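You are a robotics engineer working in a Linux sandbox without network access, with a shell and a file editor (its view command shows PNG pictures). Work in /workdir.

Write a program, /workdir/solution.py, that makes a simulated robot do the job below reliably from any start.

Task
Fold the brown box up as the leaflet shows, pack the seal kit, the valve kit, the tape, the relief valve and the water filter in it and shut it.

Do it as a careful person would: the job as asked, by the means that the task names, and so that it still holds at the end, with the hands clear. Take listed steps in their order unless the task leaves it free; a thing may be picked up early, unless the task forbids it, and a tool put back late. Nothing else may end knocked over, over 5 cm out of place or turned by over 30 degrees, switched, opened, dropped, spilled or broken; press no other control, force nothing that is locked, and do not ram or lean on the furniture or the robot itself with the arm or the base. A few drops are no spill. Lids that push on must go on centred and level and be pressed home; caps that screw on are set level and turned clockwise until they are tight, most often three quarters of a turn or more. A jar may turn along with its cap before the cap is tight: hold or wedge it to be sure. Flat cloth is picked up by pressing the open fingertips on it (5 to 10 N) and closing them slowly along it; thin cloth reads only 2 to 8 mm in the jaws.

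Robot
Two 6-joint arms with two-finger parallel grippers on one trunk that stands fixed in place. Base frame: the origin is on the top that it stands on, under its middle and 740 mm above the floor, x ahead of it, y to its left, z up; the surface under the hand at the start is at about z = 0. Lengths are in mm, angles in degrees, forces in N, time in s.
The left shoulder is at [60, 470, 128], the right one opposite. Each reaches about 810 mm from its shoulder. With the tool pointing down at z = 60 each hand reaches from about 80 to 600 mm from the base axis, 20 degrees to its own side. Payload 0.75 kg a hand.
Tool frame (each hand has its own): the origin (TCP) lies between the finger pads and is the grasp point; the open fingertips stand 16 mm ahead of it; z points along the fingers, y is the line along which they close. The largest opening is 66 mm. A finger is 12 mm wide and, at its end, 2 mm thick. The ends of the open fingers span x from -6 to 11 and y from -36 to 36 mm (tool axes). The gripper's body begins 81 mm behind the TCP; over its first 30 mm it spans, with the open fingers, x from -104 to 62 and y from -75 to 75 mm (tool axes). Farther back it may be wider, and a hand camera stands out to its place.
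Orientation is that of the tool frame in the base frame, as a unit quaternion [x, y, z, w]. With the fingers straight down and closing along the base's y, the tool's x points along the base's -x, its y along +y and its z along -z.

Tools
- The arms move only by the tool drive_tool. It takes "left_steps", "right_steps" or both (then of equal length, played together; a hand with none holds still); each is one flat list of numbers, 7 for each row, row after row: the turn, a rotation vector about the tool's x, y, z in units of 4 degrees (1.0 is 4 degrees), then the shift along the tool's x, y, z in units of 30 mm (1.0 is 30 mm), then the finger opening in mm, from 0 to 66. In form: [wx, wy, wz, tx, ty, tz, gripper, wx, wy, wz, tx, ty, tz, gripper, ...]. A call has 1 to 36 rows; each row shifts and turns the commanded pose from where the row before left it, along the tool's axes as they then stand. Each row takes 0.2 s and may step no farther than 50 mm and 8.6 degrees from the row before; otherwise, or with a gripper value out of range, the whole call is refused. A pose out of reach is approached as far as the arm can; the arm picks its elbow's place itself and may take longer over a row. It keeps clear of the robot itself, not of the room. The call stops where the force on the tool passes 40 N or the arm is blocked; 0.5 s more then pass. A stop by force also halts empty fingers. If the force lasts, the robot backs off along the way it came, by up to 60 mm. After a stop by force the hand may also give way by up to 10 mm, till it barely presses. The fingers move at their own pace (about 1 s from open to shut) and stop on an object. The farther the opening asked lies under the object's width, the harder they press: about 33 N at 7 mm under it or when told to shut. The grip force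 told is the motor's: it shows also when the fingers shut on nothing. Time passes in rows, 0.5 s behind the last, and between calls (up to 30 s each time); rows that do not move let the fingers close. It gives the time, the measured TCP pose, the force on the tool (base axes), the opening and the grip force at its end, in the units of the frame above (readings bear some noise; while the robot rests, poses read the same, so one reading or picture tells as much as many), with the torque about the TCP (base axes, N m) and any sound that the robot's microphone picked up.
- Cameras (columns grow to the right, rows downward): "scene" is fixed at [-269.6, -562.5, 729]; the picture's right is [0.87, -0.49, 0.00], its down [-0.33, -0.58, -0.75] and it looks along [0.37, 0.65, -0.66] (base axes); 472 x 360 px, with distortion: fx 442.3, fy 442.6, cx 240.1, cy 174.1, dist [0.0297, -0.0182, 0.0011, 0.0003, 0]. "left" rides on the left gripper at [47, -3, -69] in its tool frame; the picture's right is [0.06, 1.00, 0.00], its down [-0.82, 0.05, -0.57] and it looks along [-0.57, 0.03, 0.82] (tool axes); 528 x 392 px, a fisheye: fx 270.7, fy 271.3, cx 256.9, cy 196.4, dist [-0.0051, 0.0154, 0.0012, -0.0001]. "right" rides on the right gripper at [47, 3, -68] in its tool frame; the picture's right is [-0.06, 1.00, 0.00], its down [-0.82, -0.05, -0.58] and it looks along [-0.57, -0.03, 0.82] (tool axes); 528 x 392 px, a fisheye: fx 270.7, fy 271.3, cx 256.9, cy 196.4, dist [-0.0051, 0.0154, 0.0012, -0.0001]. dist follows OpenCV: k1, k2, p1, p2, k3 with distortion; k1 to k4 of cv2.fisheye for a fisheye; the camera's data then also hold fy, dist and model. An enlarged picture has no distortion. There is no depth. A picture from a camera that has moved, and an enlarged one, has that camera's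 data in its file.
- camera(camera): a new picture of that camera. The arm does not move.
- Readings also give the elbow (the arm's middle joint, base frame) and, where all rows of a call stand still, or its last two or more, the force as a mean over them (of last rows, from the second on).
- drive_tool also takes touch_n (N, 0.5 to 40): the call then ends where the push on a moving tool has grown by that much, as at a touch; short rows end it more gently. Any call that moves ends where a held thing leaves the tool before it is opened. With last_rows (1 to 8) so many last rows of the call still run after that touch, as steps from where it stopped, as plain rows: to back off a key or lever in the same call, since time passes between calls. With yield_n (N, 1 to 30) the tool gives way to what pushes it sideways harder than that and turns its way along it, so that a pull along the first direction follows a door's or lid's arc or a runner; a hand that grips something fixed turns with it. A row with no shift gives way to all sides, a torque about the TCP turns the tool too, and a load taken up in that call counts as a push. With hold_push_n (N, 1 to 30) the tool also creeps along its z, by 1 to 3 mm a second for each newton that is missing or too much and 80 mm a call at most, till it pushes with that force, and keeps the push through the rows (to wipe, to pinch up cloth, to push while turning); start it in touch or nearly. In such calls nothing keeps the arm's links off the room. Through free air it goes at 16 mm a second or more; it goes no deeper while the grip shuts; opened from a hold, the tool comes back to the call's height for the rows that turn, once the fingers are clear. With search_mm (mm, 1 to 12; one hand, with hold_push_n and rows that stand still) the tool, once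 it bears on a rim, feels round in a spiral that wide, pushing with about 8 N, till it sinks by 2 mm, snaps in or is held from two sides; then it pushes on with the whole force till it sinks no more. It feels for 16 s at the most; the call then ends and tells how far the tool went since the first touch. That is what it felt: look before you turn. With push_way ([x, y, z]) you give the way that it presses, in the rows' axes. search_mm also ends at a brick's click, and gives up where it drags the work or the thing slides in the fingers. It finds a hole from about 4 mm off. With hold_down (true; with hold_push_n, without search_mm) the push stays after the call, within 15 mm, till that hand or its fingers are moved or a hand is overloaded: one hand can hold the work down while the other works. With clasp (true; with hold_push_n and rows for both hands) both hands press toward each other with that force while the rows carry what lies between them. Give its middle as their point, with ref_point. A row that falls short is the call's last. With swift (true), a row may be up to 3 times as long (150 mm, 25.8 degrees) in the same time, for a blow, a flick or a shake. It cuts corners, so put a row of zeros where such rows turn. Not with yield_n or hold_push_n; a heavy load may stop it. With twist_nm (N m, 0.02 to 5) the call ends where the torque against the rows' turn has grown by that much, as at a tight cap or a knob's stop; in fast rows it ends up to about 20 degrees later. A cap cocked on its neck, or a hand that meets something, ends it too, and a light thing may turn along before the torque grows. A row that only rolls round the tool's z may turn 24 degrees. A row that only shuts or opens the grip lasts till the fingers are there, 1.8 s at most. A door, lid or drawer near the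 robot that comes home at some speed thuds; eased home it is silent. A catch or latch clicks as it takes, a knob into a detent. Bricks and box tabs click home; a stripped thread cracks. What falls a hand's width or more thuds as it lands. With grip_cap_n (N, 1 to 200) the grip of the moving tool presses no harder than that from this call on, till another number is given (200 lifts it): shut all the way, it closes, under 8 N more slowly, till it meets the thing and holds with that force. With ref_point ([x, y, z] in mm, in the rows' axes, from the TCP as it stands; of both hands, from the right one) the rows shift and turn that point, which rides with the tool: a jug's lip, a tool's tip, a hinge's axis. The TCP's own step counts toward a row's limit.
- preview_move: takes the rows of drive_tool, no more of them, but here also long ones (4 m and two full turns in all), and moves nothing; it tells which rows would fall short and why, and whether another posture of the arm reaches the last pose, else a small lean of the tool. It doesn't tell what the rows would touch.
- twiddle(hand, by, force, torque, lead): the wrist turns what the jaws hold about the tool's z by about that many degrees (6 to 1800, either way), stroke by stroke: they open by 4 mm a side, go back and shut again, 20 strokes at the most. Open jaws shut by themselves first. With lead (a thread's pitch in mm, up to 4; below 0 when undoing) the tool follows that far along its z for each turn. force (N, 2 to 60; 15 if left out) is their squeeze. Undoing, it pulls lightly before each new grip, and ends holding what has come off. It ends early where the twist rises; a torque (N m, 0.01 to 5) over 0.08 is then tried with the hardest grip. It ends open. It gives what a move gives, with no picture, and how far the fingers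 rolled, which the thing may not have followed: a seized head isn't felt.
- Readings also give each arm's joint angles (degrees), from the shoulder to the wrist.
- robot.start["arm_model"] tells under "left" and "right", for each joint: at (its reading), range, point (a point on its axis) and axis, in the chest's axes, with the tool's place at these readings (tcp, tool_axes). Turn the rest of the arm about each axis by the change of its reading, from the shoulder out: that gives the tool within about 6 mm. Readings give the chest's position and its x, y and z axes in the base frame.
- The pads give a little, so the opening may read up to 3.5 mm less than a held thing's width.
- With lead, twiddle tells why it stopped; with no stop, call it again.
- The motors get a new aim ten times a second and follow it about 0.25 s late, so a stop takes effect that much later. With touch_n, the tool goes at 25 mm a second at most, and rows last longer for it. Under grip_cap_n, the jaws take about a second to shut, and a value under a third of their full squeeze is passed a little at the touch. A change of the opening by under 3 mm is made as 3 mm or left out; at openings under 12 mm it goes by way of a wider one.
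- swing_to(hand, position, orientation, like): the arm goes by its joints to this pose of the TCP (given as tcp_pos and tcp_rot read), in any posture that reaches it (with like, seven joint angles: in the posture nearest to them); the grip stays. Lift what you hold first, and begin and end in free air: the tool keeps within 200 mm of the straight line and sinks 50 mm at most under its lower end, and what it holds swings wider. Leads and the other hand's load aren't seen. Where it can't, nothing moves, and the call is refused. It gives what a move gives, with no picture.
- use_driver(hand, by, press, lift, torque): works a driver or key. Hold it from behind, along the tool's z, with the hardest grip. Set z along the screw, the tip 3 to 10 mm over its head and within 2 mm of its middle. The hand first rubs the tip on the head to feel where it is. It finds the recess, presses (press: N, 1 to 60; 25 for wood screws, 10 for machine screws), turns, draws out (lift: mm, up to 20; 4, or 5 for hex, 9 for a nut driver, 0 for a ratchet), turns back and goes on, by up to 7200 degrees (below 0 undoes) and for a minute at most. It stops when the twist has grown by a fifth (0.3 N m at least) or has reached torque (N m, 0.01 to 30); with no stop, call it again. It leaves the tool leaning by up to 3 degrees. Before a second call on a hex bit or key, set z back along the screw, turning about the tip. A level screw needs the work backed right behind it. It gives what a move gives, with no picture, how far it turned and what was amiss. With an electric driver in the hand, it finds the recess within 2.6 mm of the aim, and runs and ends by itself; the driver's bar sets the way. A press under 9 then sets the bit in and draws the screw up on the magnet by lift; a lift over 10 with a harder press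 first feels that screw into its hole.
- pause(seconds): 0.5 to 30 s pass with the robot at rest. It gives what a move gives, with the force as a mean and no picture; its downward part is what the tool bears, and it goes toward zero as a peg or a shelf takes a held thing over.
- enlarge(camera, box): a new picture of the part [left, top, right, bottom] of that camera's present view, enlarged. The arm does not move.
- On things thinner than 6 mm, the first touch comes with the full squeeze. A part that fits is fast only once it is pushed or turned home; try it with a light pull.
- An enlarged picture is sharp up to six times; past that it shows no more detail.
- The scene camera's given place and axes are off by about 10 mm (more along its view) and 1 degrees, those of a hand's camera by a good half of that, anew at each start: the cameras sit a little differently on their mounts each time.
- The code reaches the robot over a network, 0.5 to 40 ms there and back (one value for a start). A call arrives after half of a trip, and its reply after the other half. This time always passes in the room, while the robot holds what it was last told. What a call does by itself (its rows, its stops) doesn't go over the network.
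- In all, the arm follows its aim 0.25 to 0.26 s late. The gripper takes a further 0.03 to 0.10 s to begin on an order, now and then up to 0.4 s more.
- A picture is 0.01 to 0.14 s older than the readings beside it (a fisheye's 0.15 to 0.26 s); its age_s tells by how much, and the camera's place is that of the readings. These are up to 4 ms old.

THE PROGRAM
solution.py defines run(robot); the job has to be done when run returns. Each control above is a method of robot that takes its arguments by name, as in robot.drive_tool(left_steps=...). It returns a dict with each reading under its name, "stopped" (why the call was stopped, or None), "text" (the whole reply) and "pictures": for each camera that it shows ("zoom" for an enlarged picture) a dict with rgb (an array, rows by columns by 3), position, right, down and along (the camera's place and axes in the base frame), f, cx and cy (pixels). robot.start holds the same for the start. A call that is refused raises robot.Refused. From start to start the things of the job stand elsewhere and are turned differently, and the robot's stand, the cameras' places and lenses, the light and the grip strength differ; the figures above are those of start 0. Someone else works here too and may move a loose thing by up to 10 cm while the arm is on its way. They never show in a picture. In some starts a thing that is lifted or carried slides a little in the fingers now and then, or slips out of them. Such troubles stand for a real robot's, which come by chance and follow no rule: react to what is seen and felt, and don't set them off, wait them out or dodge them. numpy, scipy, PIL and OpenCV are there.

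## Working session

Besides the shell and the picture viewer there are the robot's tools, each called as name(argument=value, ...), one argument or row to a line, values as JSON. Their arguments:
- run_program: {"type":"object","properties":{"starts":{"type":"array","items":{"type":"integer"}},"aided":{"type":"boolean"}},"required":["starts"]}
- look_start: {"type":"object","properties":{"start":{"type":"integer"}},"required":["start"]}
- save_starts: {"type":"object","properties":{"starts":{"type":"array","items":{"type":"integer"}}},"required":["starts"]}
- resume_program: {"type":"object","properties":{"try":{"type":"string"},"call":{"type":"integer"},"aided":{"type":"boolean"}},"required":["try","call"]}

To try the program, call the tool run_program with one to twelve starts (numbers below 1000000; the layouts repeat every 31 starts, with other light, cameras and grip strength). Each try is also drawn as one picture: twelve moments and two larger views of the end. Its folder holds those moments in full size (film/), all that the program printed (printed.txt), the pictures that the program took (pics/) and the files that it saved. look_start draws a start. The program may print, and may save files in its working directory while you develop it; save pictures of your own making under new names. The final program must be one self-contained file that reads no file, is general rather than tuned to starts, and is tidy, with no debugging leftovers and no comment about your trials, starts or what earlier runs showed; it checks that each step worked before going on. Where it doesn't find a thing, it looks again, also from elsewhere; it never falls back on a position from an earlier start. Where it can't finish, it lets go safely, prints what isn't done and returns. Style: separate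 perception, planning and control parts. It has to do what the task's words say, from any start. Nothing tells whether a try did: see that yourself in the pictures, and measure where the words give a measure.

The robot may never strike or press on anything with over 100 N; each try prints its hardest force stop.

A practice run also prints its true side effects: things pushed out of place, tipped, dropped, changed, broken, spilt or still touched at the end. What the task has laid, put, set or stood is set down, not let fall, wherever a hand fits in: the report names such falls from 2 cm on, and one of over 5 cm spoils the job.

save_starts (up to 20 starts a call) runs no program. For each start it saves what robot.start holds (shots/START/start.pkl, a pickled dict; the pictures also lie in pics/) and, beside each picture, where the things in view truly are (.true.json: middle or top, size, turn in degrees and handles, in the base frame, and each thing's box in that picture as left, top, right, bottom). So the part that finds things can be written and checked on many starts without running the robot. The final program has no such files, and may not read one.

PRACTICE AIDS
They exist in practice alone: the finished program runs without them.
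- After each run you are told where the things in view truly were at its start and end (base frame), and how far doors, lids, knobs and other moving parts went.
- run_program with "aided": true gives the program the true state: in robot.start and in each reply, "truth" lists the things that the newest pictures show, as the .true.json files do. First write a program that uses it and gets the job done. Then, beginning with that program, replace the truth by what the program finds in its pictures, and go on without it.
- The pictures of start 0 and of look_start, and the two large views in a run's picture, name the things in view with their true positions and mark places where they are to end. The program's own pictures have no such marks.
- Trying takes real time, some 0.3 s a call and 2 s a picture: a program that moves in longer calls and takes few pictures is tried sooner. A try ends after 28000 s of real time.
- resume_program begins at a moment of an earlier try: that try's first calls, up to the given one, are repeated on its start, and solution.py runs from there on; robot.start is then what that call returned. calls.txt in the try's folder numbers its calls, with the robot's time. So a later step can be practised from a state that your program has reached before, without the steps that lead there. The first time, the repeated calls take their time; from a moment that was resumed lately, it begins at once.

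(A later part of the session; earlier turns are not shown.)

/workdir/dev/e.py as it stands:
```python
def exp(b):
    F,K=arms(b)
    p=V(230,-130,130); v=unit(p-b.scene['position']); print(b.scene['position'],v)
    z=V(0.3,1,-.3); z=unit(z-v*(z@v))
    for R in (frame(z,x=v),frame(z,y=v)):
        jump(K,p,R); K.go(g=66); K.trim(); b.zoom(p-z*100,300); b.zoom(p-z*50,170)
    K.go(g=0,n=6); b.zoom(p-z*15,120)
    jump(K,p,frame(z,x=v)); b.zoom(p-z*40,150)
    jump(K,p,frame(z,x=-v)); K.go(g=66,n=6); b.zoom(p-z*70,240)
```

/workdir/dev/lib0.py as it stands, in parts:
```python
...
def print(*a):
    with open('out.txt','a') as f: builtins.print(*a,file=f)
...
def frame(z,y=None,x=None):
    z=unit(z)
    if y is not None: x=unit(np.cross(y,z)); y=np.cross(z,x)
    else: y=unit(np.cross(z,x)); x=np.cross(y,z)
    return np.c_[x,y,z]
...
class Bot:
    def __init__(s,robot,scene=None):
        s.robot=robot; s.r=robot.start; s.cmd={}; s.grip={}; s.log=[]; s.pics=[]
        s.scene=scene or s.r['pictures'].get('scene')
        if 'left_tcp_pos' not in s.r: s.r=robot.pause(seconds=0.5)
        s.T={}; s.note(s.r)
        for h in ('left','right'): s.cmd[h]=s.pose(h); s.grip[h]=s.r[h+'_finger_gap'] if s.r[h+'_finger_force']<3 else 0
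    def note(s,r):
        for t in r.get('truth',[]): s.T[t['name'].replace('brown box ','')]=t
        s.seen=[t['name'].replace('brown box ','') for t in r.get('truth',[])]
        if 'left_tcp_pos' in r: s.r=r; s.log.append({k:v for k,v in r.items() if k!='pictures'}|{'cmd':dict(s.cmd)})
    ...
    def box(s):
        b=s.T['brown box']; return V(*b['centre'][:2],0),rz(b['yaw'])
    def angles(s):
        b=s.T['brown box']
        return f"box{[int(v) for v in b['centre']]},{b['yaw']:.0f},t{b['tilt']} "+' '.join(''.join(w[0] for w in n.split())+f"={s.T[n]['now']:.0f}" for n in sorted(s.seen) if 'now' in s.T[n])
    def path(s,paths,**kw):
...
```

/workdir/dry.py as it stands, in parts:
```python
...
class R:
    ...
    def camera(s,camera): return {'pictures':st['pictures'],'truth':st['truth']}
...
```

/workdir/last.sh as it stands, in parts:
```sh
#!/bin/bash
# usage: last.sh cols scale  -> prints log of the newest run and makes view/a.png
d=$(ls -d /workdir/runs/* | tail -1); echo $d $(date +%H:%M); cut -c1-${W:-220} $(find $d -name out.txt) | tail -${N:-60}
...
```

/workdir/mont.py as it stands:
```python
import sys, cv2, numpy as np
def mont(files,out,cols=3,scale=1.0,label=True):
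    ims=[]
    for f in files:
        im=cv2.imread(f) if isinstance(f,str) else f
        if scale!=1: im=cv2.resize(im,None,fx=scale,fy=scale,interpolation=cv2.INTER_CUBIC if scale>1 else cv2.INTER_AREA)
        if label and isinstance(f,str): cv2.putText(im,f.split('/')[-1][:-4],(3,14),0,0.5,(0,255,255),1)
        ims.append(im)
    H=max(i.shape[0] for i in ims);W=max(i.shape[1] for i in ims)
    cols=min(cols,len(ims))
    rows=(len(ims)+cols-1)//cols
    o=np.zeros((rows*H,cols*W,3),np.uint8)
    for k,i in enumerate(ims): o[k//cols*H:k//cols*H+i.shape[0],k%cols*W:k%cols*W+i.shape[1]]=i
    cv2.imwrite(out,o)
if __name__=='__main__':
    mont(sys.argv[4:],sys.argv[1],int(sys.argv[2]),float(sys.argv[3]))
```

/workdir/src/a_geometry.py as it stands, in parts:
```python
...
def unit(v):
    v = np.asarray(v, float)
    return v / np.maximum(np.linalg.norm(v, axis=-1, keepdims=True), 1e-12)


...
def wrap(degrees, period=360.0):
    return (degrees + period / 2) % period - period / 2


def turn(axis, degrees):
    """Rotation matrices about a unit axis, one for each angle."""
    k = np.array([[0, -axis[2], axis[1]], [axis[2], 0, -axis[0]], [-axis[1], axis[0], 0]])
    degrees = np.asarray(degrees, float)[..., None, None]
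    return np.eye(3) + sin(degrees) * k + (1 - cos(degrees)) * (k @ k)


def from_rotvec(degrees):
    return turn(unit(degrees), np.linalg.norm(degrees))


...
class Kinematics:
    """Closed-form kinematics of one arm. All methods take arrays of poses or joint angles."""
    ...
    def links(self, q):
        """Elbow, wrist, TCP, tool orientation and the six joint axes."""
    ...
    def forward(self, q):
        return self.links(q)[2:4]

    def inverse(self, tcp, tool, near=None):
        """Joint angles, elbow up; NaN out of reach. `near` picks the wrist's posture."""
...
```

```bash
cd /workdir && cat > src/b_models.py <<'E'


# Balls (x, y, z, radius) that cover the hand's body in the tool frame, and one finger's at gap 0.
BODY_BALLS = np.array(
    [(0, y, -95, 22) for y in (-58, -29, 0, 29, 58)]
    + [(50, 0, -74, 14), (30, 0, -82, 12), (-82, 0, -103, 27), (-62, 0, -115, 24),
       (-35, 0, -110, 18), (-3, 0, -130, 27), (0, 0, -165, 35), (0, 0, -200, 38)], float)
FINGER_BALLS = np.array(
    [(3 - back / 22 + side * spread, 0.75 + 0.255 * min(back, 55), 16 - back, radius)
     for back, spread, radius in ((3, 3, 3), (9, 4, 4), (17, 4.5, 5.5), (28, 6.5, 7), (42, 9, 9),
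                                  (56, 13, 11), (70, 14, 11), (86, 8, 12))
     for side in (-1, 1)])


def arm_balls(kinematics, q, gap):
    """Centres and radii of balls that cover the fingers, the hand and the arm, in this order."""
    finger = FINGER_BALLS + vec(0, gap / 2, 0, 0)
    hand = np.vstack([finger, finger * vec(1, -1, 1, 1), BODY_BALLS])
    elbow, wrist, tcp, tool, _ = kinematics.links(q)
    elbow, wrist = elbow[..., None, :], wrist[..., None, :]
    along = np.linspace(0.15, 1, 6)[:, None]
    centres = np.concatenate([tcp[..., None, :] + hand[:, :3] @ np.swapaxes(tool, -1, -2),
                              wrist + along * (elbow - wrist),
                              elbow + along * (kinematics.shoulder - elbow)], -2)
    return centres, np.r_[hand[:, 3], np.full(6, 34.0), np.full(6, 45.0)]


CARD = 3.0          # thickness of the card


@dataclass(frozen=True)
class Panel:
    """A rigid part of the blank, in the flat blank's frame: x to its right, y toward its lid."""
    parent: str
    hinge: tuple            # a point of its crease
    outward: tuple          # direction from the crease across the panel
    outline: tuple


def make_panels():
    def whole(half):
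        return tuple(half) + tuple((-x, y) for x, y in reversed(half))

    panels = {
        "base": Panel("", (0, 0), (0, 1), whole([(106.5, -81.5), (106.5, 81.5)])),
        "front": Panel("base", (0, -81.5), (0, -1), whole([(108, -134.6), (108, -81.5)])),
        "rim": Panel("front", (0, -134.6), (0, -1), whole([(103.5, -141.5), (103.5, -134.6)])),
        "inner": Panel("rim", (0, -141.5), (0, -1), whole(
            [(41.5, -192.1), (44, -195.1), (73.5, -195.1), (76.5, -192.1), (100.3, -192.1),
             (103.4, -141.5)])),
        "back": Panel("base", (0, 81.5), (0, 1), whole([(106.2, 81.5), (106.2, 134.6)])),
        "lid": Panel("back", (0, 134.6), (0, 1), whole([(102.3, 134.6), (102.3, 287.7)])),
        "flap": Panel("lid", (0, 287.7), (0, 1), whole([(96.5, 287.7), (85, 332)])),
    }
    side = [(106.5, -78.5), (159.5, -78.5), (159.5, 78.5), (106.5, 78.5)]
    ear = [(110, 78.5), (157.5, 78.5), (157.5, 118.3), (147.5, 137.7), (110, 137.7)]
    wing = [(102.3, 141.2), (111, 143), (119.3, 148.3), (128.3, 158), (137.8, 172.5), (146.6, 190),
            (146.6, 263.3), (102.3, 280.6)]
    for name, s in (("right", 1), ("left", -1)):
        panels[f"{name} side"] = Panel(
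            "base", (s * 106.5, 0), (s, 0), tuple((s * x, y) for x, y in side))
        panels[f"{name} wing"] = Panel(
            "lid", (s * 102.3, 215), (s, 0), tuple((s * x, y) for x, y in wing))
        for end, e in (("back", 1), ("front", -1)):
            panels[f"{name} {end} ear"] = Panel(
                f"{name} side", (s * 134, e * 78.5), (0, e), tuple((s * x, e * y) for x, y in ear))
    return panels


PANELS = make_panels()
HINGES = [name for name in PANELS if name != "base"]
SLOTS = [((s * 40.3, -77.3), (s * 77.2, -77.3), (s * 77.2, -72.7), (s * 40.3, -72.7)) for s in (1, -1)]


def outline_distance(outline, points):
    """Distance of points in a plane from a polygon's border, negative inside."""
    start = np.array(outline)
    step = np.roll(start, -1, 0) - start
    dx, dy = points[..., None, 0] - start[:, 0], points[..., None, 1] - start[:, 1]
    share = np.clip((dx * step[:, 0] + dy * step[:, 1]) / (step ** 2).sum(1), 0, 1)
    distance = np.hypot(dx - share * step[:, 0], dy - share * step[:, 1]).min(-1)
    crossed = ((dy < 0) != (dy < step[:, 1])) & ((dx * step[:, 1] - dy * step[:, 0]) * step[:, 1] < 0)
    return np.where(crossed.sum(-1) % 2, -distance, distance)


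@dataclass(frozen=True)
class Placed:
    """Something that stands on the table."""
    x: float
    y: float
    yaw: float

    @property
    def axes(self):
        return turn(Z, self.yaw)

    def at(self, x, y, z):
        """A point of its own frame, in the base frame."""
        return vec(self.x, self.y, 0) + self.axes @ vec(x, y, z)

    def local(self, points):
        return (points - vec(self.x, self.y, 0)) @ self.axes


@dataclass(frozen=True)
class Box(Placed):
    """Where the box stands and how far each crease is folded."""
    angles: dict = field(default_factory=lambda: dict.fromkeys(HINGES, 0.0))

    def folded(self, angles):
        return replace(self, angles={**self.angles, **angles})

    def frames(self):
        """For each panel the rotation and shift from the flat blank's frame to the base frame."""
        frames = {"base": (self.axes, vec(self.x, self.y, 0))}
        for name in HINGES:
            panel = PANELS[name]
            rotation, shift = frames[panel.parent]
            hinge = vec(*panel.hinge, CARD / 2)
            own = rotation @ turn((panel.outward[1], -panel.outward[0], 0), self.angles[name])
            frames[name] = own, shift + (rotation - own) @ hinge
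        return frames

    def distance(self, points, without=()):
        """Distance of points from the card."""
        nearest = np.full(points.shape[:-1], 1e3)
        for name, (rotation, shift) in self.frames().items():
            if name not in without:
                corners = np.array(PANELS[name].outline)
                low, high = vec(*corners.min(0), 0), vec(*corners.max(0), CARD)
                nearest = np.minimum(nearest, block_distance((points - shift) @ rotation, low, high))
        return nearest


def block_distance(points, low, high):
    beyond = np.maximum(low - points, points - high)
    return np.sqrt((np.maximum(beyond, 0) ** 2).sum(-1)) + np.minimum(beyond.max(-1), 0)
E
cat > src/c_perception.py <<'E'


# ======================================================================================
# Perception
# ======================================================================================

class View:
    """A picture with its camera. `axes` holds the picture's right, down and along as columns."""

    def __init__(self, camera, picture):
        self.camera = camera
        self.rgb = cv2.GaussianBlur(np.asarray(picture["rgb"], np.float32), (0, 0), 0.7)
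        self.position = np.array(picture["position"], float)
        self.axes = np.array([picture["right"], picture["down"], picture["along"]], float).T
        self.told = self.position, self.axes
        self.focal = vec(picture["f"], picture.get("fy", picture["f"]))
        self.centre = vec(picture["cx"], picture["cy"])
        self.fisheye = picture.get("model") == "fisheye"
        self.distortion = picture.get("dist", np.zeros(5))
        self.joints = None                          # of the arm that carries the camera, as read
        self.hands = np.empty((0, 3)), np.empty(0)  # balls that may hide things

    def project(self, points, place=None):
        position, axes = place or (self.position, self.axes)
        seen = (points - position) @ axes
        k = self.distortion
        if self.fisheye:
            radius = np.hypot(seen[..., :1], seen[..., 1:2]) + 1e-9
            angle = np.arctan2(radius, seen[..., 2:])
            flat = seen[..., :2] / radius * angle * np.polyval([k[3], k[2], k[1], k[0], 1], angle ** 2)
        else:
            flat = np.clip(seen[..., :2] / np.maximum(seen[..., 2:], 1.0), -1.1, 1.1)
            r2 = (flat ** 2).sum(-1, keepdims=True)
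            skew = vec(k[3], k[2])
            flat = flat * (np.polyval([k[4], k[1], k[0], 1], r2) + 2 * (flat @ skew)[..., None]) + r2 * skew
        return flat * self.focal + self.centre

    def covers(self, pixels, margin=0):
        height, width = self.rgb.shape[:2]
        return ((pixels >= margin) & (pixels <= vec(width, height) - 1 - margin)).all(-1)

    def colours(self, pixels):
        """Colours at a two-dimensional array of pixels."""
        return cv2.remap(self.rgb, pixels.astype(np.float32), None, cv2.INTER_LINEAR)

    def behind_hands(self, points, margin=2.0):
        centres, radii = self.hands
        centres = centres - self.position
        apart = np.linalg.norm(centres, axis=1) > radii + 12
        centres, radii = centres[apart], radii[apart]
        rays = points - self.position
        along = unit(rays) @ centres.T
        aside = (centres ** 2).sum(1) - along ** 2
        nearer = (along > 0) & (along < np.linalg.norm(rays, axis=-1, keepdims=True) + radii)
        return (nearer & (aside < (radii + margin) ** 2)).any(-1)


def chroma(rgb):
    """Redness and warmth: the logarithms of red over green and of green over blue."""
    logs = np.log(np.maximum(rgb, 0) + 6)
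    return logs[..., :2] - logs[..., 1:]


class CardColour:
    """Tells brown card from other things; learns the colour cast of each camera."""

    PLAIN = vec(0.25, 0.42)
    SPREAD = vec(0.14, 0.27)

    def __init__(self):
        self.learnt = {}

    def matches(self, view, rgb):
        off = (chroma(rgb) - self.learnt.get(view.camera, self.PLAIN)) / self.SPREAD
        return (np.abs(off).max(-1) < 1) & (rgb[..., 0] > 42)

    def learn(self, view, box):
        """Takes the colour from where the flat blank lies in the picture."""
        spots = np.array([box.at(x, y, CARD) for x in range(-90, 91, 12) for y in range(-170, 250, 12)])
        pixels = view.project(spots)
        rgb = view.colours(pixels[None])[0][view.covers(pixels)]
        rgb = rgb[(rgb[:, 0] > 70) & (chroma(rgb)[:, 0] > 0.05)]
        if len(rgb) > 40:
            self.learnt[view.camera] = np.median(chroma(rgb), 0)


def table_grid(centre, reach, cell, height):
    steps = np.arange(-reach, reach + 1, cell)
    xs, ys = np.meshgrid(centre[0] + steps, centre[1] + steps)
    return np.dstack([xs, ys, np.full(xs.shape, float(height))])


def search_blank(view, colour, centre, reach, yaws):
    """The rough place of the flat blank, and the share of it that is seen there."""
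    cell, half = 4, 92
    pixels = view.project(table_grid(centre, reach + half * cell, cell, CARD))
    rgb = view.colours(pixels)
    card = colour.matches(view, rgb) & (rgb[..., 0] > 70)
    evidence = np.where(card, 1.0, -1.0 * (chroma(rgb)[..., 0] < -0.1)) * view.covers(pixels)
    best = None, -1.0
    for yaw in yaws:
        shape = np.zeros((2 * half + 1,) * 2, np.uint8)
        for panel in PANELS.values():
            corners = np.array(panel.outline) @ turn(Z, yaw)[:2, :2].T / cell + half
            cv2.fillPoly(shape, [np.round(corners * 16).astype(np.int32)], 1, shift=4)
        pattern = 2.0 * shape - cv2.dilate(shape, np.ones((11, 11)))
        match = cv2.matchTemplate(evidence.astype(np.float32), pattern.astype(np.float32), cv2.TM_CCORR)
        _, score, _, place = cv2.minMaxLoc(match / shape.sum())
        if score > best[1]:
            best = Box(*(centre[:2] + cell * vec(*place) - reach), float(yaw)), score
    return best


class Edges:
    """Sample points along the cut edges of the card, on both of its faces."""

    def __init__(self):
        rows = []
        for index, (name, panel) in enumerate(PANELS.items()):
            for outline in [panel.outline] + (SLOTS if name == "base" else []):
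                for start, end in zip(np.array(outline), np.roll(outline, -1, 0)):
                    length = np.linalg.norm(end - start)
                    along = (end - start) / length
                    out = vec(along[1], -along[0])
                    out *= np.sign(outline_distance(outline, (start + end) / 2 + 0.3 * out))
                    out *= -1 if outline in SLOTS else 1
                    for way in np.linspace(2.5, length - 2.5, int(length / 5)):
                        point = start + way * along
                        if outline in SLOTS or not self.on_card(point + out):
                            rows += [(index, *point, z, *out, 0) for z in (0, CARD)]
        rows = np.array(rows)
        self.panel, self.points, self.out = rows[:, 0].astype(int), rows[:, 1:4], rows[:, 4:]

    @staticmethod
    def on_card(point):
        return any(outline_distance(panel.outline, point) < 0 for panel in PANELS.values())

    def place(self, box, which=slice(None)):
        """The samples in the base frame, and the orientations of their panels."""
        frames = box.frames()
        rotation = np.array([frames[name][0] for name in PANELS])[self.panel[which]]
        shift = np.array([frames[name][1] for name in PANELS])[self.panel[which]]
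        return np.einsum("nij,nj->ni", rotation, self.points[which]) + shift, rotation

    def expect(self, view, box):
        """The samples that the view should show, their pixels and the outward normals there."""
        points, rotation = self.place(box)
        face = rotation[:, :, 2] * np.where(self.points[:, 2:] > 0, 1, -1)
        pixels = view.project(points)
        which = np.flatnonzero(((unit(view.position - points) * face).sum(1) > 0.12) & view.covers(pixels, 6))
        which = which[~view.behind_hands(points[which])]
        which = which[~behind_card(view, box, points[which], self.panel[which])]
        points, pixels = points[which], pixels[which]
        out = np.einsum("nij,nj->ni", rotation[which], self.out[which])
        along = view.project(points + 0.5 * np.cross(out, face[which])) - pixels
        normal = unit(along[:, ::-1] * vec(1, -1))
        normal *= np.sign(((view.project(points + 0.5 * out) - pixels) * normal).sum(1))[:, None]
        return which, pixels, normal

    def find(self, view, box, colour, reach):
        """Like `expect`, but with the pixels where card really ends, up to `reach` pixels away."""
        which, pixels, normal = self.expect(view, box)
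        if not len(which):
            return which, pixels, normal
        offsets = np.arange(-reach - 3, reach + 3.01, 0.5)
        rgb = view.colours(pixels[:, None] + offsets[:, None] * normal[:, None])
        red, redness = rgb[..., 0], chroma(rgb)[..., 0]
        fall = red[:, 5:-7] - red[:, 7:-5]
        darker = np.minimum(red[:, 9:-3], red[:, 12:]) < 0.62 * red[:, :-12]
        ends = colour.matches(view, rgb[:, :-12]) & (darker | (redness[:, :-12] - redness[:, 12:] > 0.13))
        ends &= (fall > 4) & (fall >= np.roll(fall, 1, 1)) & (fall > np.roll(fall, -1, 1))
        ends[:, [0, -1]] = False
        found = np.flatnonzero(ends.any(1))
        best = np.where(ends[found], np.abs(offsets[6:-6]), np.inf).argmin(1)
        before, peak, after = (fall[found, best + k] for k in (-1, 0, 1))
        offset = offsets[6:-6][best] + 0.25 * (before - after) / (before - 2 * peak + after - 1e-6)
        return which[found], pixels[found] + offset[:, None] * normal[found], normal[found]


def behind_card(view, box, points, own_panel):
    hidden = np.zeros(len(points), bool)
    frames = box.frames()
    for index, (name, panel) in enumerate(PANELS.items()):
        rotation, shift = frames[name]
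        eye, far = (view.position - shift) @ rotation, (points - shift) @ rotation
        beyond = (far[:, 2] - CARD / 2) * -np.sign(eye[2] - CARD / 2)
        crossing = np.flatnonzero((beyond > 0) & (own_panel != index))
        share = (CARD / 2 - eye[2]) / (far[crossing, 2:] - eye[2])
        hidden[crossing] |= outline_distance(panel.outline, eye + share * (far[crossing] - eye)) < 1.0
    return hidden


EDGES = Edges()


def robust_fit(misses, guess, mean, spread, scale):
    """Gauss-Newton fit with Cauchy weights and a normal prior; gives values and their spreads."""
    values = np.array(guess, float)
    for _ in range(2):
        miss = misses(values)
        slope = np.array([(misses(values + 0.01 * e) - miss) / 0.01 for e in np.eye(len(values))]).T
        step = np.zeros(len(values))
        for _ in range(6):
            weight = 1 / (scale ** 2 + (miss + slope @ step) ** 2) / 4
            normal = slope.T * weight @ slope + np.diag(spread ** -2.0)
            step = np.linalg.solve(normal, (mean - values) / spread ** 2 - slope.T @ (weight * miss))
        values += step
    return values, np.sqrt(np.diag(np.linalg.inv(normal)))


def edge_misses(view, box, found, place=None):
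    which, pixels, normal = found
    return ((view.project(EDGES.place(box, which)[0], place) - pixels) * normal).sum(1)


def align_view(view, box, colour):
    """Moves the view's camera until the flat blank lies as pictured; gives the edges that agree."""
    rough, _ = search_blank(view, colour, vec(box.x, box.y), 48, box.yaw + np.arange(-8, 9, 2))
    rotation = turn(Z, box.yaw - rough.yaw)
    view.position = box.at(0, 0, 0) + rotation @ (view.position - rough.at(0, 0, 0))
    view.axes = rotation @ view.axes
    colour.learn(view, box)
    position, axes, change = view.position, view.axes, np.zeros(6)

    def place(values):
        return position + values[:3], from_rotvec(values[3:]) @ axes

    for reach in (20, 12, 6, 3):
        found = EDGES.find(view, box, colour, reach)
        change, _ = robust_fit(lambda values: edge_misses(view, box, found, place(values)),
                               change, np.zeros(6), vec(20, 20, 20, 4, 4, 4), reach / 6)
        view.position, view.axes = place(change)
    agree = np.abs(edge_misses(view, box, found)) < 1.0
    return tuple(part[agree] for part in found)


def fit_box(views, box, colour, spreads, reaches=(14, 7, 3)):
    """Fits the box's place and creases to the edges in the views.

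    `spreads` says how far "x", "y", "yaw" and any crease may be off; the same is given back.
    """
    names = list(spreads)
    mean = np.array([box.angles[name] if name in HINGES else getattr(box, name) for name in names])

    def shaped(values):
        given = dict(zip(names, values))
        place = {name: given.pop(name) for name in ("x", "y", "yaw") if name in given}
        return replace(box, **place).folded(given)

    def misses(values):
        return np.concatenate([edge_misses(view, shaped(values), f) for view, f in zip(views, found)])

    values = mean
    for reach in reaches:
        found = [EDGES.find(view, shaped(values), colour, reach) for view in views]
        values, left = robust_fit(misses, values, mean, np.array(list(spreads.values())), reach / 5)
    return shaped(values), dict(zip(names, left))


@dataclass(frozen=True)
class ArmErrors:
    """How an arm truly differs from its readings: joints, base, camera place and camera turn."""
    values: np.ndarray = field(default_factory=lambda: np.zeros(15))
    SPREAD = vec(1, 1, 1, 2.5, 2.5, 2.5, 4, 4, 4, 2.5, 2.5, 2.5, 0.4, 0.4, 0.4)

    @property
    def joints(self):
        return self.values[:6]

    @property
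    def base(self):
        return self.values[6:9]

    def camera_place(self, kinematics, view):
        (told_tcp, tcp), (told_tool, tool) = kinematics.forward([view.joints, view.joints + self.joints])
        position, axes = view.told
        return (tcp + self.base + tool @ ((position - told_tcp) @ told_tool + self.values[9:12]),
                tool @ from_rotvec(self.values[12:]) @ told_tool.T @ axes)


def fit_arm_errors(kinematics, sightings, errors, box):
    """Fits both arms' errors and the flat blank's place to (view, edges) pairs of the hands."""
    hands = list(errors)

    def unpack(values):
        fitted = {hand: ArmErrors(values[3 + 15 * k:18 + 15 * k]) for k, hand in enumerate(hands)}
        return fitted, Box(*values[:3])

    def misses(values):
        fitted, placed = unpack(values)
        points = EDGES.place(placed)[0]
        places = [fitted[view.camera].camera_place(kinematics[view.camera], view) for view, _ in sightings]
        return np.concatenate([((view.project(points[which], place) - pixels) * normal).sum(1)
                               for (view, (which, pixels, normal)), place in zip(sightings, places)])

    mean = np.r_[box.x, box.y, box.yaw, np.zeros(15 * len(hands))]
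    spread = np.r_[30, 30, 5, np.tile(ArmErrors.SPREAD, len(hands))]
    values = np.r_[mean[:3], np.concatenate([errors[hand].values for hand in hands])]
    for scale in (5.0, 0.7):
        values, _ = robust_fit(misses, values, mean, spread, scale)
    return (*unpack(values), np.median(np.abs(misses(values))))
E
cat > dev/off.py <<'E'
import sys,glob,pickle,json,time
sys.path.insert(0,'/workdir')
from mont import mont
for _f in sorted(glob.glob('/workdir/src/*.py')): exec(compile(open(_f).read(),_f,'exec'))
np.set_printoptions(precision=1,suppress=True,linewidth=200)
def shot(n):
    st=pickle.load(open(f'/workdir/shots/{n}/start.pkl','rb')); T={}
    for f in glob.glob(f'/workdir/shots/{n}/pics/*.true.json'):
        d=json.load(open(f))
        for t in (d if isinstance(d,list) else d['things']): T[t['name']]=t
    return st,T
def bgr(v,s=1): return cv2.resize(np.clip(v.rgb[...,::-1],0,255).astype(np.uint8),None,fx=s,fy=s,interpolation=cv2.INTER_CUBIC)
def dots(im,px,c=(0,0,255),s=1,r=1):
    for u in np.reshape(px,(-1,2)):
        if np.abs(u).max()<3000: cv2.circle(im,(int(round((u[0]+.5)*s-.5)),int(round((u[1]+.5)*s-.5))),r,c,-1)
    return im
E
cat > /tmp/t.py <<'E'
exec(open('/workdir/dev/off.py').read())
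ims=[]
for n in range(31):
    st,T=shot(n); v=View('scene',st['pictures']['scene']); col=CardColour(); t=time.time()
    b,s=search_blank(v,col,vec(120,0),300,range(0,360,6)); col.learn(v,b)
    b,s=search_blank(v,col,vec(b.x,b.y),40,b.yaw+np.arange(-6,7,2))
    b2,sd=fit_box([v],b,col,dict(x=10,y=10,yaw=3),(6,3))
    tb=T['brown box']; L=T.get('box leaflet',{})
    print(n,round(s,2),vec(b2.x-tb['centre'][0],b2.y-tb['centre'][1],wrap(b2.yaw-tb['yaw'])),np.round(col.learnt['scene']*100),round(time.time()-t,1),L.get('centre'),L.get('yaw'),L.get('size'))
    if n in(0,4,8,10,15,29):
        im=dots(bgr(v,1.3),EDGES.find(v,b2,col,3)[1],s=1.3); P=Placed(*L['centre'][:2],L['yaw'])
        dots(im,v.project(np.array([P.at(x,y,z) for x in(-210,210) for y in(-96,96) for z in(0,265)])),(255,0,0),1.3,3)
        dots(im,v.project(np.array([(-max(z-60,0)*.25,0,z) for z in range(0,900,50)])),(0,255,255),1.3,2)
        ims.append(im)
mont(ims,'view/a.png',3,1)
E
python3 /tmp/t.py
```

```text
0 0.8 [29.9  9.9  0.6] [12. 32.] 0.3 [395.0, 89.0, 133.0] -90.0 [420.0, 193.0, 265.0]
1 0.87 [-15.    5.   -0.2] [18. 34.] 0.3 [430.0, 74.0, 133.0] -84.0 [420.0, 193.0, 265.0]
2 1.09 [-3.7 -3.4 -0.3] [19. 33.] 0.3 None None None
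3 0.82 [15.9 -2.3  1.1] [16. 30.] 0.3 [390.0, 80.0, 133.0] -92.0 [420.0, 193.0, 265.0]
4 0.76 [  9.3 -15.7  -0.3] [13. 28.] 0.3 [450.0, 85.0, 133.0] -98.0 [420.0, 193.0, 265.0]
5 1.01 [23.1  4.3  0.6] [14. 28.] 0.3 [433.0, 94.0, 133.0] -82.0 [420.0, 193.0, 265.0]
6 0.81 [13.8 16.7  0.5] [17. 29.] 0.3 [458.0, 77.0, 133.0] -86.0 [420.0, 193.0, 265.0]
7 0.69 [-1.2 14.   0.9] [14. 29.] 0.2 [435.0, 44.0, 133.0] -89.0 [420.0, 193.0, 265.0]
8 0.94 [ 1.3 -9.2 -0.9] [16. 32.] 0.2 [422.0, 87.0, 133.0] -90.0 [420.0, 193.0, 265.0]
9 0.93 [ 1.5 21.1 -0.4] [15. 30.] 0.2 [419.0, 118.0, 133.0] -97.0 [420.0, 193.0, 265.0]
10 0.79 [5.  3.4 0.3] [11. 29.] 0.2 [425.0, 112.0, 133.0] -108.0 [420.0, 193.0, 265.0]
11 1.14 [-8.5 14.4  1.2] [11. 28.] 0.2 None None None
12 0.77 [13.6 12.4 -0.1] [17. 32.] 0.2 None None None
13 0.91 [9.5 8.5 1.4] [10. 23.] 0.2 [431.0, 46.0, 133.0] -94.0 [420.0, 193.0, 265.0]
14 0.92 [17.9 13.   0.1] [17. 32.] 0.2 [390.0, 50.0, 133.0] -89.0 [420.0, 193.0, 265.0]
15 0.84 [ -3.7 -21.9  -1.3] [15. 25.] 0.2 [432.0, 68.0, 133.0] -94.0 [420.0, 193.0, 265.0]
16 1.08 [-14.3 -14.9  -0.9] [14. 29.] 0.2 None None None
17 0.94 [-23.2  17.7   0.4] [16. 34.] 0.3 [385.0, 135.0, 133.0] -95.0 [420.0, 193.0, 265.0]
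18 0.99 [ 5.9 22.8  0.8] [12. 29.] 0.2 [395.0, 109.0, 133.0] -97.0 [420.0, 193.0, 265.0]
19 0.8 [-1.4  3.6  0.1] [16. 34.] 0.2 [399.0, 113.0, 133.0] -86.0 [420.0, 193.0, 265.0]
20 0.93 [23.4 20.2 -0.2] [17. 32.] 0.3 [409.0, 104.0, 133.0] -94.0 [420.0, 193.0, 265.0]
21 1.03 [-3.7 -8.   0.7] [16. 36.] 0.2 None None None
22 0.75 [ 2.8  2.1 -0.8] [16. 33.] 0.2 [391.0, 100.0, 133.0] -89.0 [420.0, 193.0, 265.0]
23 0.88 [-21.5   4.1   0.4] [15. 28.] 0.3 [404.0, 60.0, 133.0] -101.0 [420.0, 193.0, 265.0]
24 0.86 [-17.2  28.8   0.1] [14. 26.] 0.3 [411.0, 123.0, 133.0] -98.0 [420.0, 193.0, 265.0]
25 0.87 [ -8.  -26.4  -0.6] [11. 25.] 0.2 [377.0, 38.0, 133.0] -95.0 [420.0, 193.0, 265.0]
26 0.81 [-0.6 33.1  0.2] [17. 36.] 0.2 [450.0, 70.0, 133.0] -81.0 [420.0, 193.0, 265.0]
27 0.94 [15.9 -3.3  0.3] [17. 29.] 0.2 [410.0, 103.0, 133.0] -84.0 [420.0, 193.0, 265.0]
28 0.87 [ -0.1 -38.4  -0.7] [16. 31.] 0.3 [430.0, 118.0, 133.0] -75.0 [420.0, 193.0, 265.0]
29 0.74 [17.   9.6 -1.2] [10. 25.] 0.2 [439.0, 106.0, 133.0] -98.0 [420.0, 193.0, 265.0]
30 1.0 [-13.1  -7.9  -0.9] [20. 36.] 0.3 [408.0, 80.0, 133.0] -94.0 [420.0, 193.0, 265.0]
```

View /workdir/view/a.png

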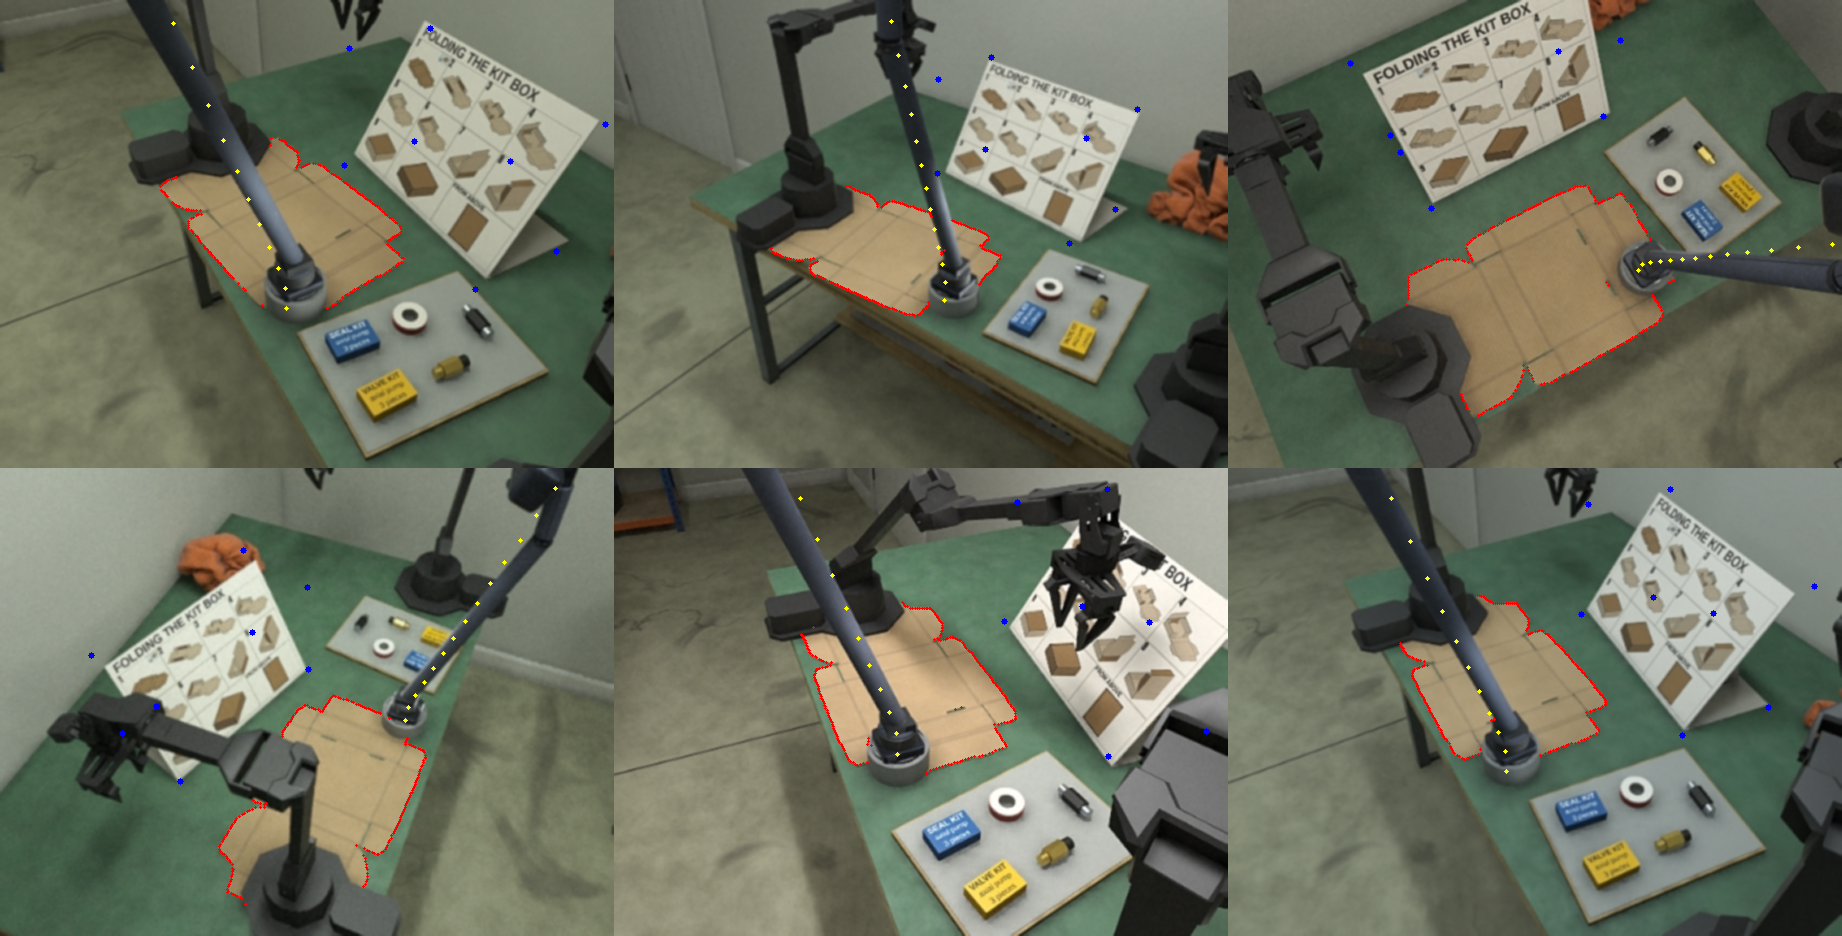

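```bash
cd /workdir && sed -i 's/PLAIN = vec(0.25, 0.42)/PLAIN = vec(0.18, 0.34)/; s/SPREAD = vec(0.14, 0.27)/SPREAD = vec(0.11, 0.24)/' src/c_perception.py && cat > /tmp/t.py <<'E'
exec(open('/workdir/dev/off.py').read())
np.set_printoptions(precision=2)
for n in (2,16):
    st,T=shot(n); log,pics=pickle.load(open(f'runs/007_start{n}/log.pkl','rb')); tb=T['brown box']; box=Box(tb['centre'][0]+15,tb['centre'][1]-10,tb['yaw']+1)
    K={h:Kinematics(st['arm_model'][h],vec(*st['chest position'])) for h in('left','right')}; col=CardColour(); S=[]; t=time.time()
    for h,p,r,*_ in pics[7:]:
        v=View(h,p); k=K[h]; v.joints=k.inverse(vec(*r[h+'_tcp_pos']),Rotation.from_quat(r[h+'_tcp_rot']).as_matrix(),np.array(r[h+'_joint angles'])[k.REAL_JOINTS]*k.signs)
        f=align_view(v,box,col); S.append((v,f)); 
    print([len(f[0]) for v,f in S],col.learnt,time.time()-t)
    for sub in (S,S[::3],S[1::3],S[2::3]):
        t=time.time(); e,b,m=fit_arm_errors(K,sub,{h:ArmErrors() for h in K},box); print(vec(b.x,b.y,b.yaw),round(m,2),round(time.time()-t,1))
        for h in e: print('  ',e[h].values)
E
python3 /tmp/t.py
```

```text
[260, 147, 169, 151, 169, 185, 210, 148, 196, 53, 78, 222, 158, 225, 174, 212, 167, 172, 75, 262, 227, 229, 94, 176, 157, 142, 173, 211, 167, 171, 167, 211, 231, 178, 179, 197, 182, 147, 157, 160, 139, 166, 144, 175] {'left': array([0.19, 0.32], dtype=float32), 'right': array([0.18, 0.32], dtype=float32)} 2.742873430252075
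[nan nan nan] nan 0.9
   [nan nan nan nan nan nan nan nan nan nan nan nan nan nan nan]
   [nan nan nan nan nan nan nan nan nan nan nan nan nan nan nan]
[nan nan nan] nan 0.3
   [nan nan nan nan nan nan nan nan nan nan nan nan nan nan nan]
   [nan nan nan nan nan nan nan nan nan nan nan nan nan nan nan]
[ 183.94  -95.62 -165.1 ] 0.22 0.3
   [-1.57  0.32 -0.34  4.5   0.15  0.76 -1.03 -1.4   0.51  0.88 -0.18  2.84 -0.25  0.04  0.03]
   [ 0.41  0.34 -0.   -1.46  0.95  1.75  1.34  1.21  1.02  2.96 -2.91 -3.88  0.19 -0.15  0.11]
[ 183.89  -95.26 -165.14] 0.2 0.3
   [-1.52  0.12 -0.17  4.39  0.2   0.88 -0.99 -1.73  0.08  0.22  0.52  2.54 -0.32  0.2   0.01]
   [ 0.39  0.37 -0.02 -1.46  1.02  1.81  1.3   1.53  0.68  3.01 -2.56 -4.11  0.2  -0.2   0.11]
[268, 237, 203, 99, 87, 268, 197, 182, 218, 82, 291, 141, 155, 276, 199, 71, 175, 267, 244, 225, 186, 277, 21, 160, 209, 154, 81, 226, 196, 218, 248, 194, 247, 234, 260, 225, 103, 184, 180, 179, 226, 107, 170, 137] {'left': array([0.11, 0.24], dtype=float32), 'right': array([0.07, 0.25], dtype=float32)} 2.5579347610473633
[187.7  -57.92 169.92] 0.21 0.9
   [-0.12  0.14  0.09  1.32  1.68  1.73  0.39 -1.35  0.57 -0.83 -1.59 -1.02 -0.33 -0.01  0.08]
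   [ 0.38  0.05 -0.04 -0.38  0.97 -0.64 -0.02  1.15  0.38 -2.55 -2.46  3.12 -0.42 -0.45  0.01]
[187.63 -57.88 169.97] 0.21 0.4
   [-0.12  0.21  0.09  1.32  1.68  1.77  0.39 -1.42  1.39 -0.7  -1.02 -0.58 -0.23 -0.07  0.06]
   [ 0.38  0.09 -0.05 -0.39  0.93 -0.66 -0.03  1.24  0.63 -2.55 -2.23  3.27 -0.38 -0.44  0.02]
[187.51 -57.73 169.92] 0.19 0.4
   [-0.1   0.04  0.25  1.26  1.59  1.74  0.44 -1.29  0.88 -1.21 -1.6  -1.14 -0.33  0.07  0.09]
   [ 0.42  0.07 -0.03 -0.39  0.94 -0.65 -0.08  1.11  0.72 -2.65 -2.65  3.12 -0.46 -0.42  0.03]
[187.83 -58.32 169.87] 0.18 0.3
   [-0.14  0.19  0.01  1.37  1.67  1.73  0.3  -1.48  0.56 -0.88 -1.59 -1.26 -0.32  0.03  0.09]
   [ 0.32 -0.01 -0.05 -0.38  1.08 -0.67  0.04  1.3  -0.9  -2.31 -1.94  2.43 -0.36 -0.47  0.02]
```

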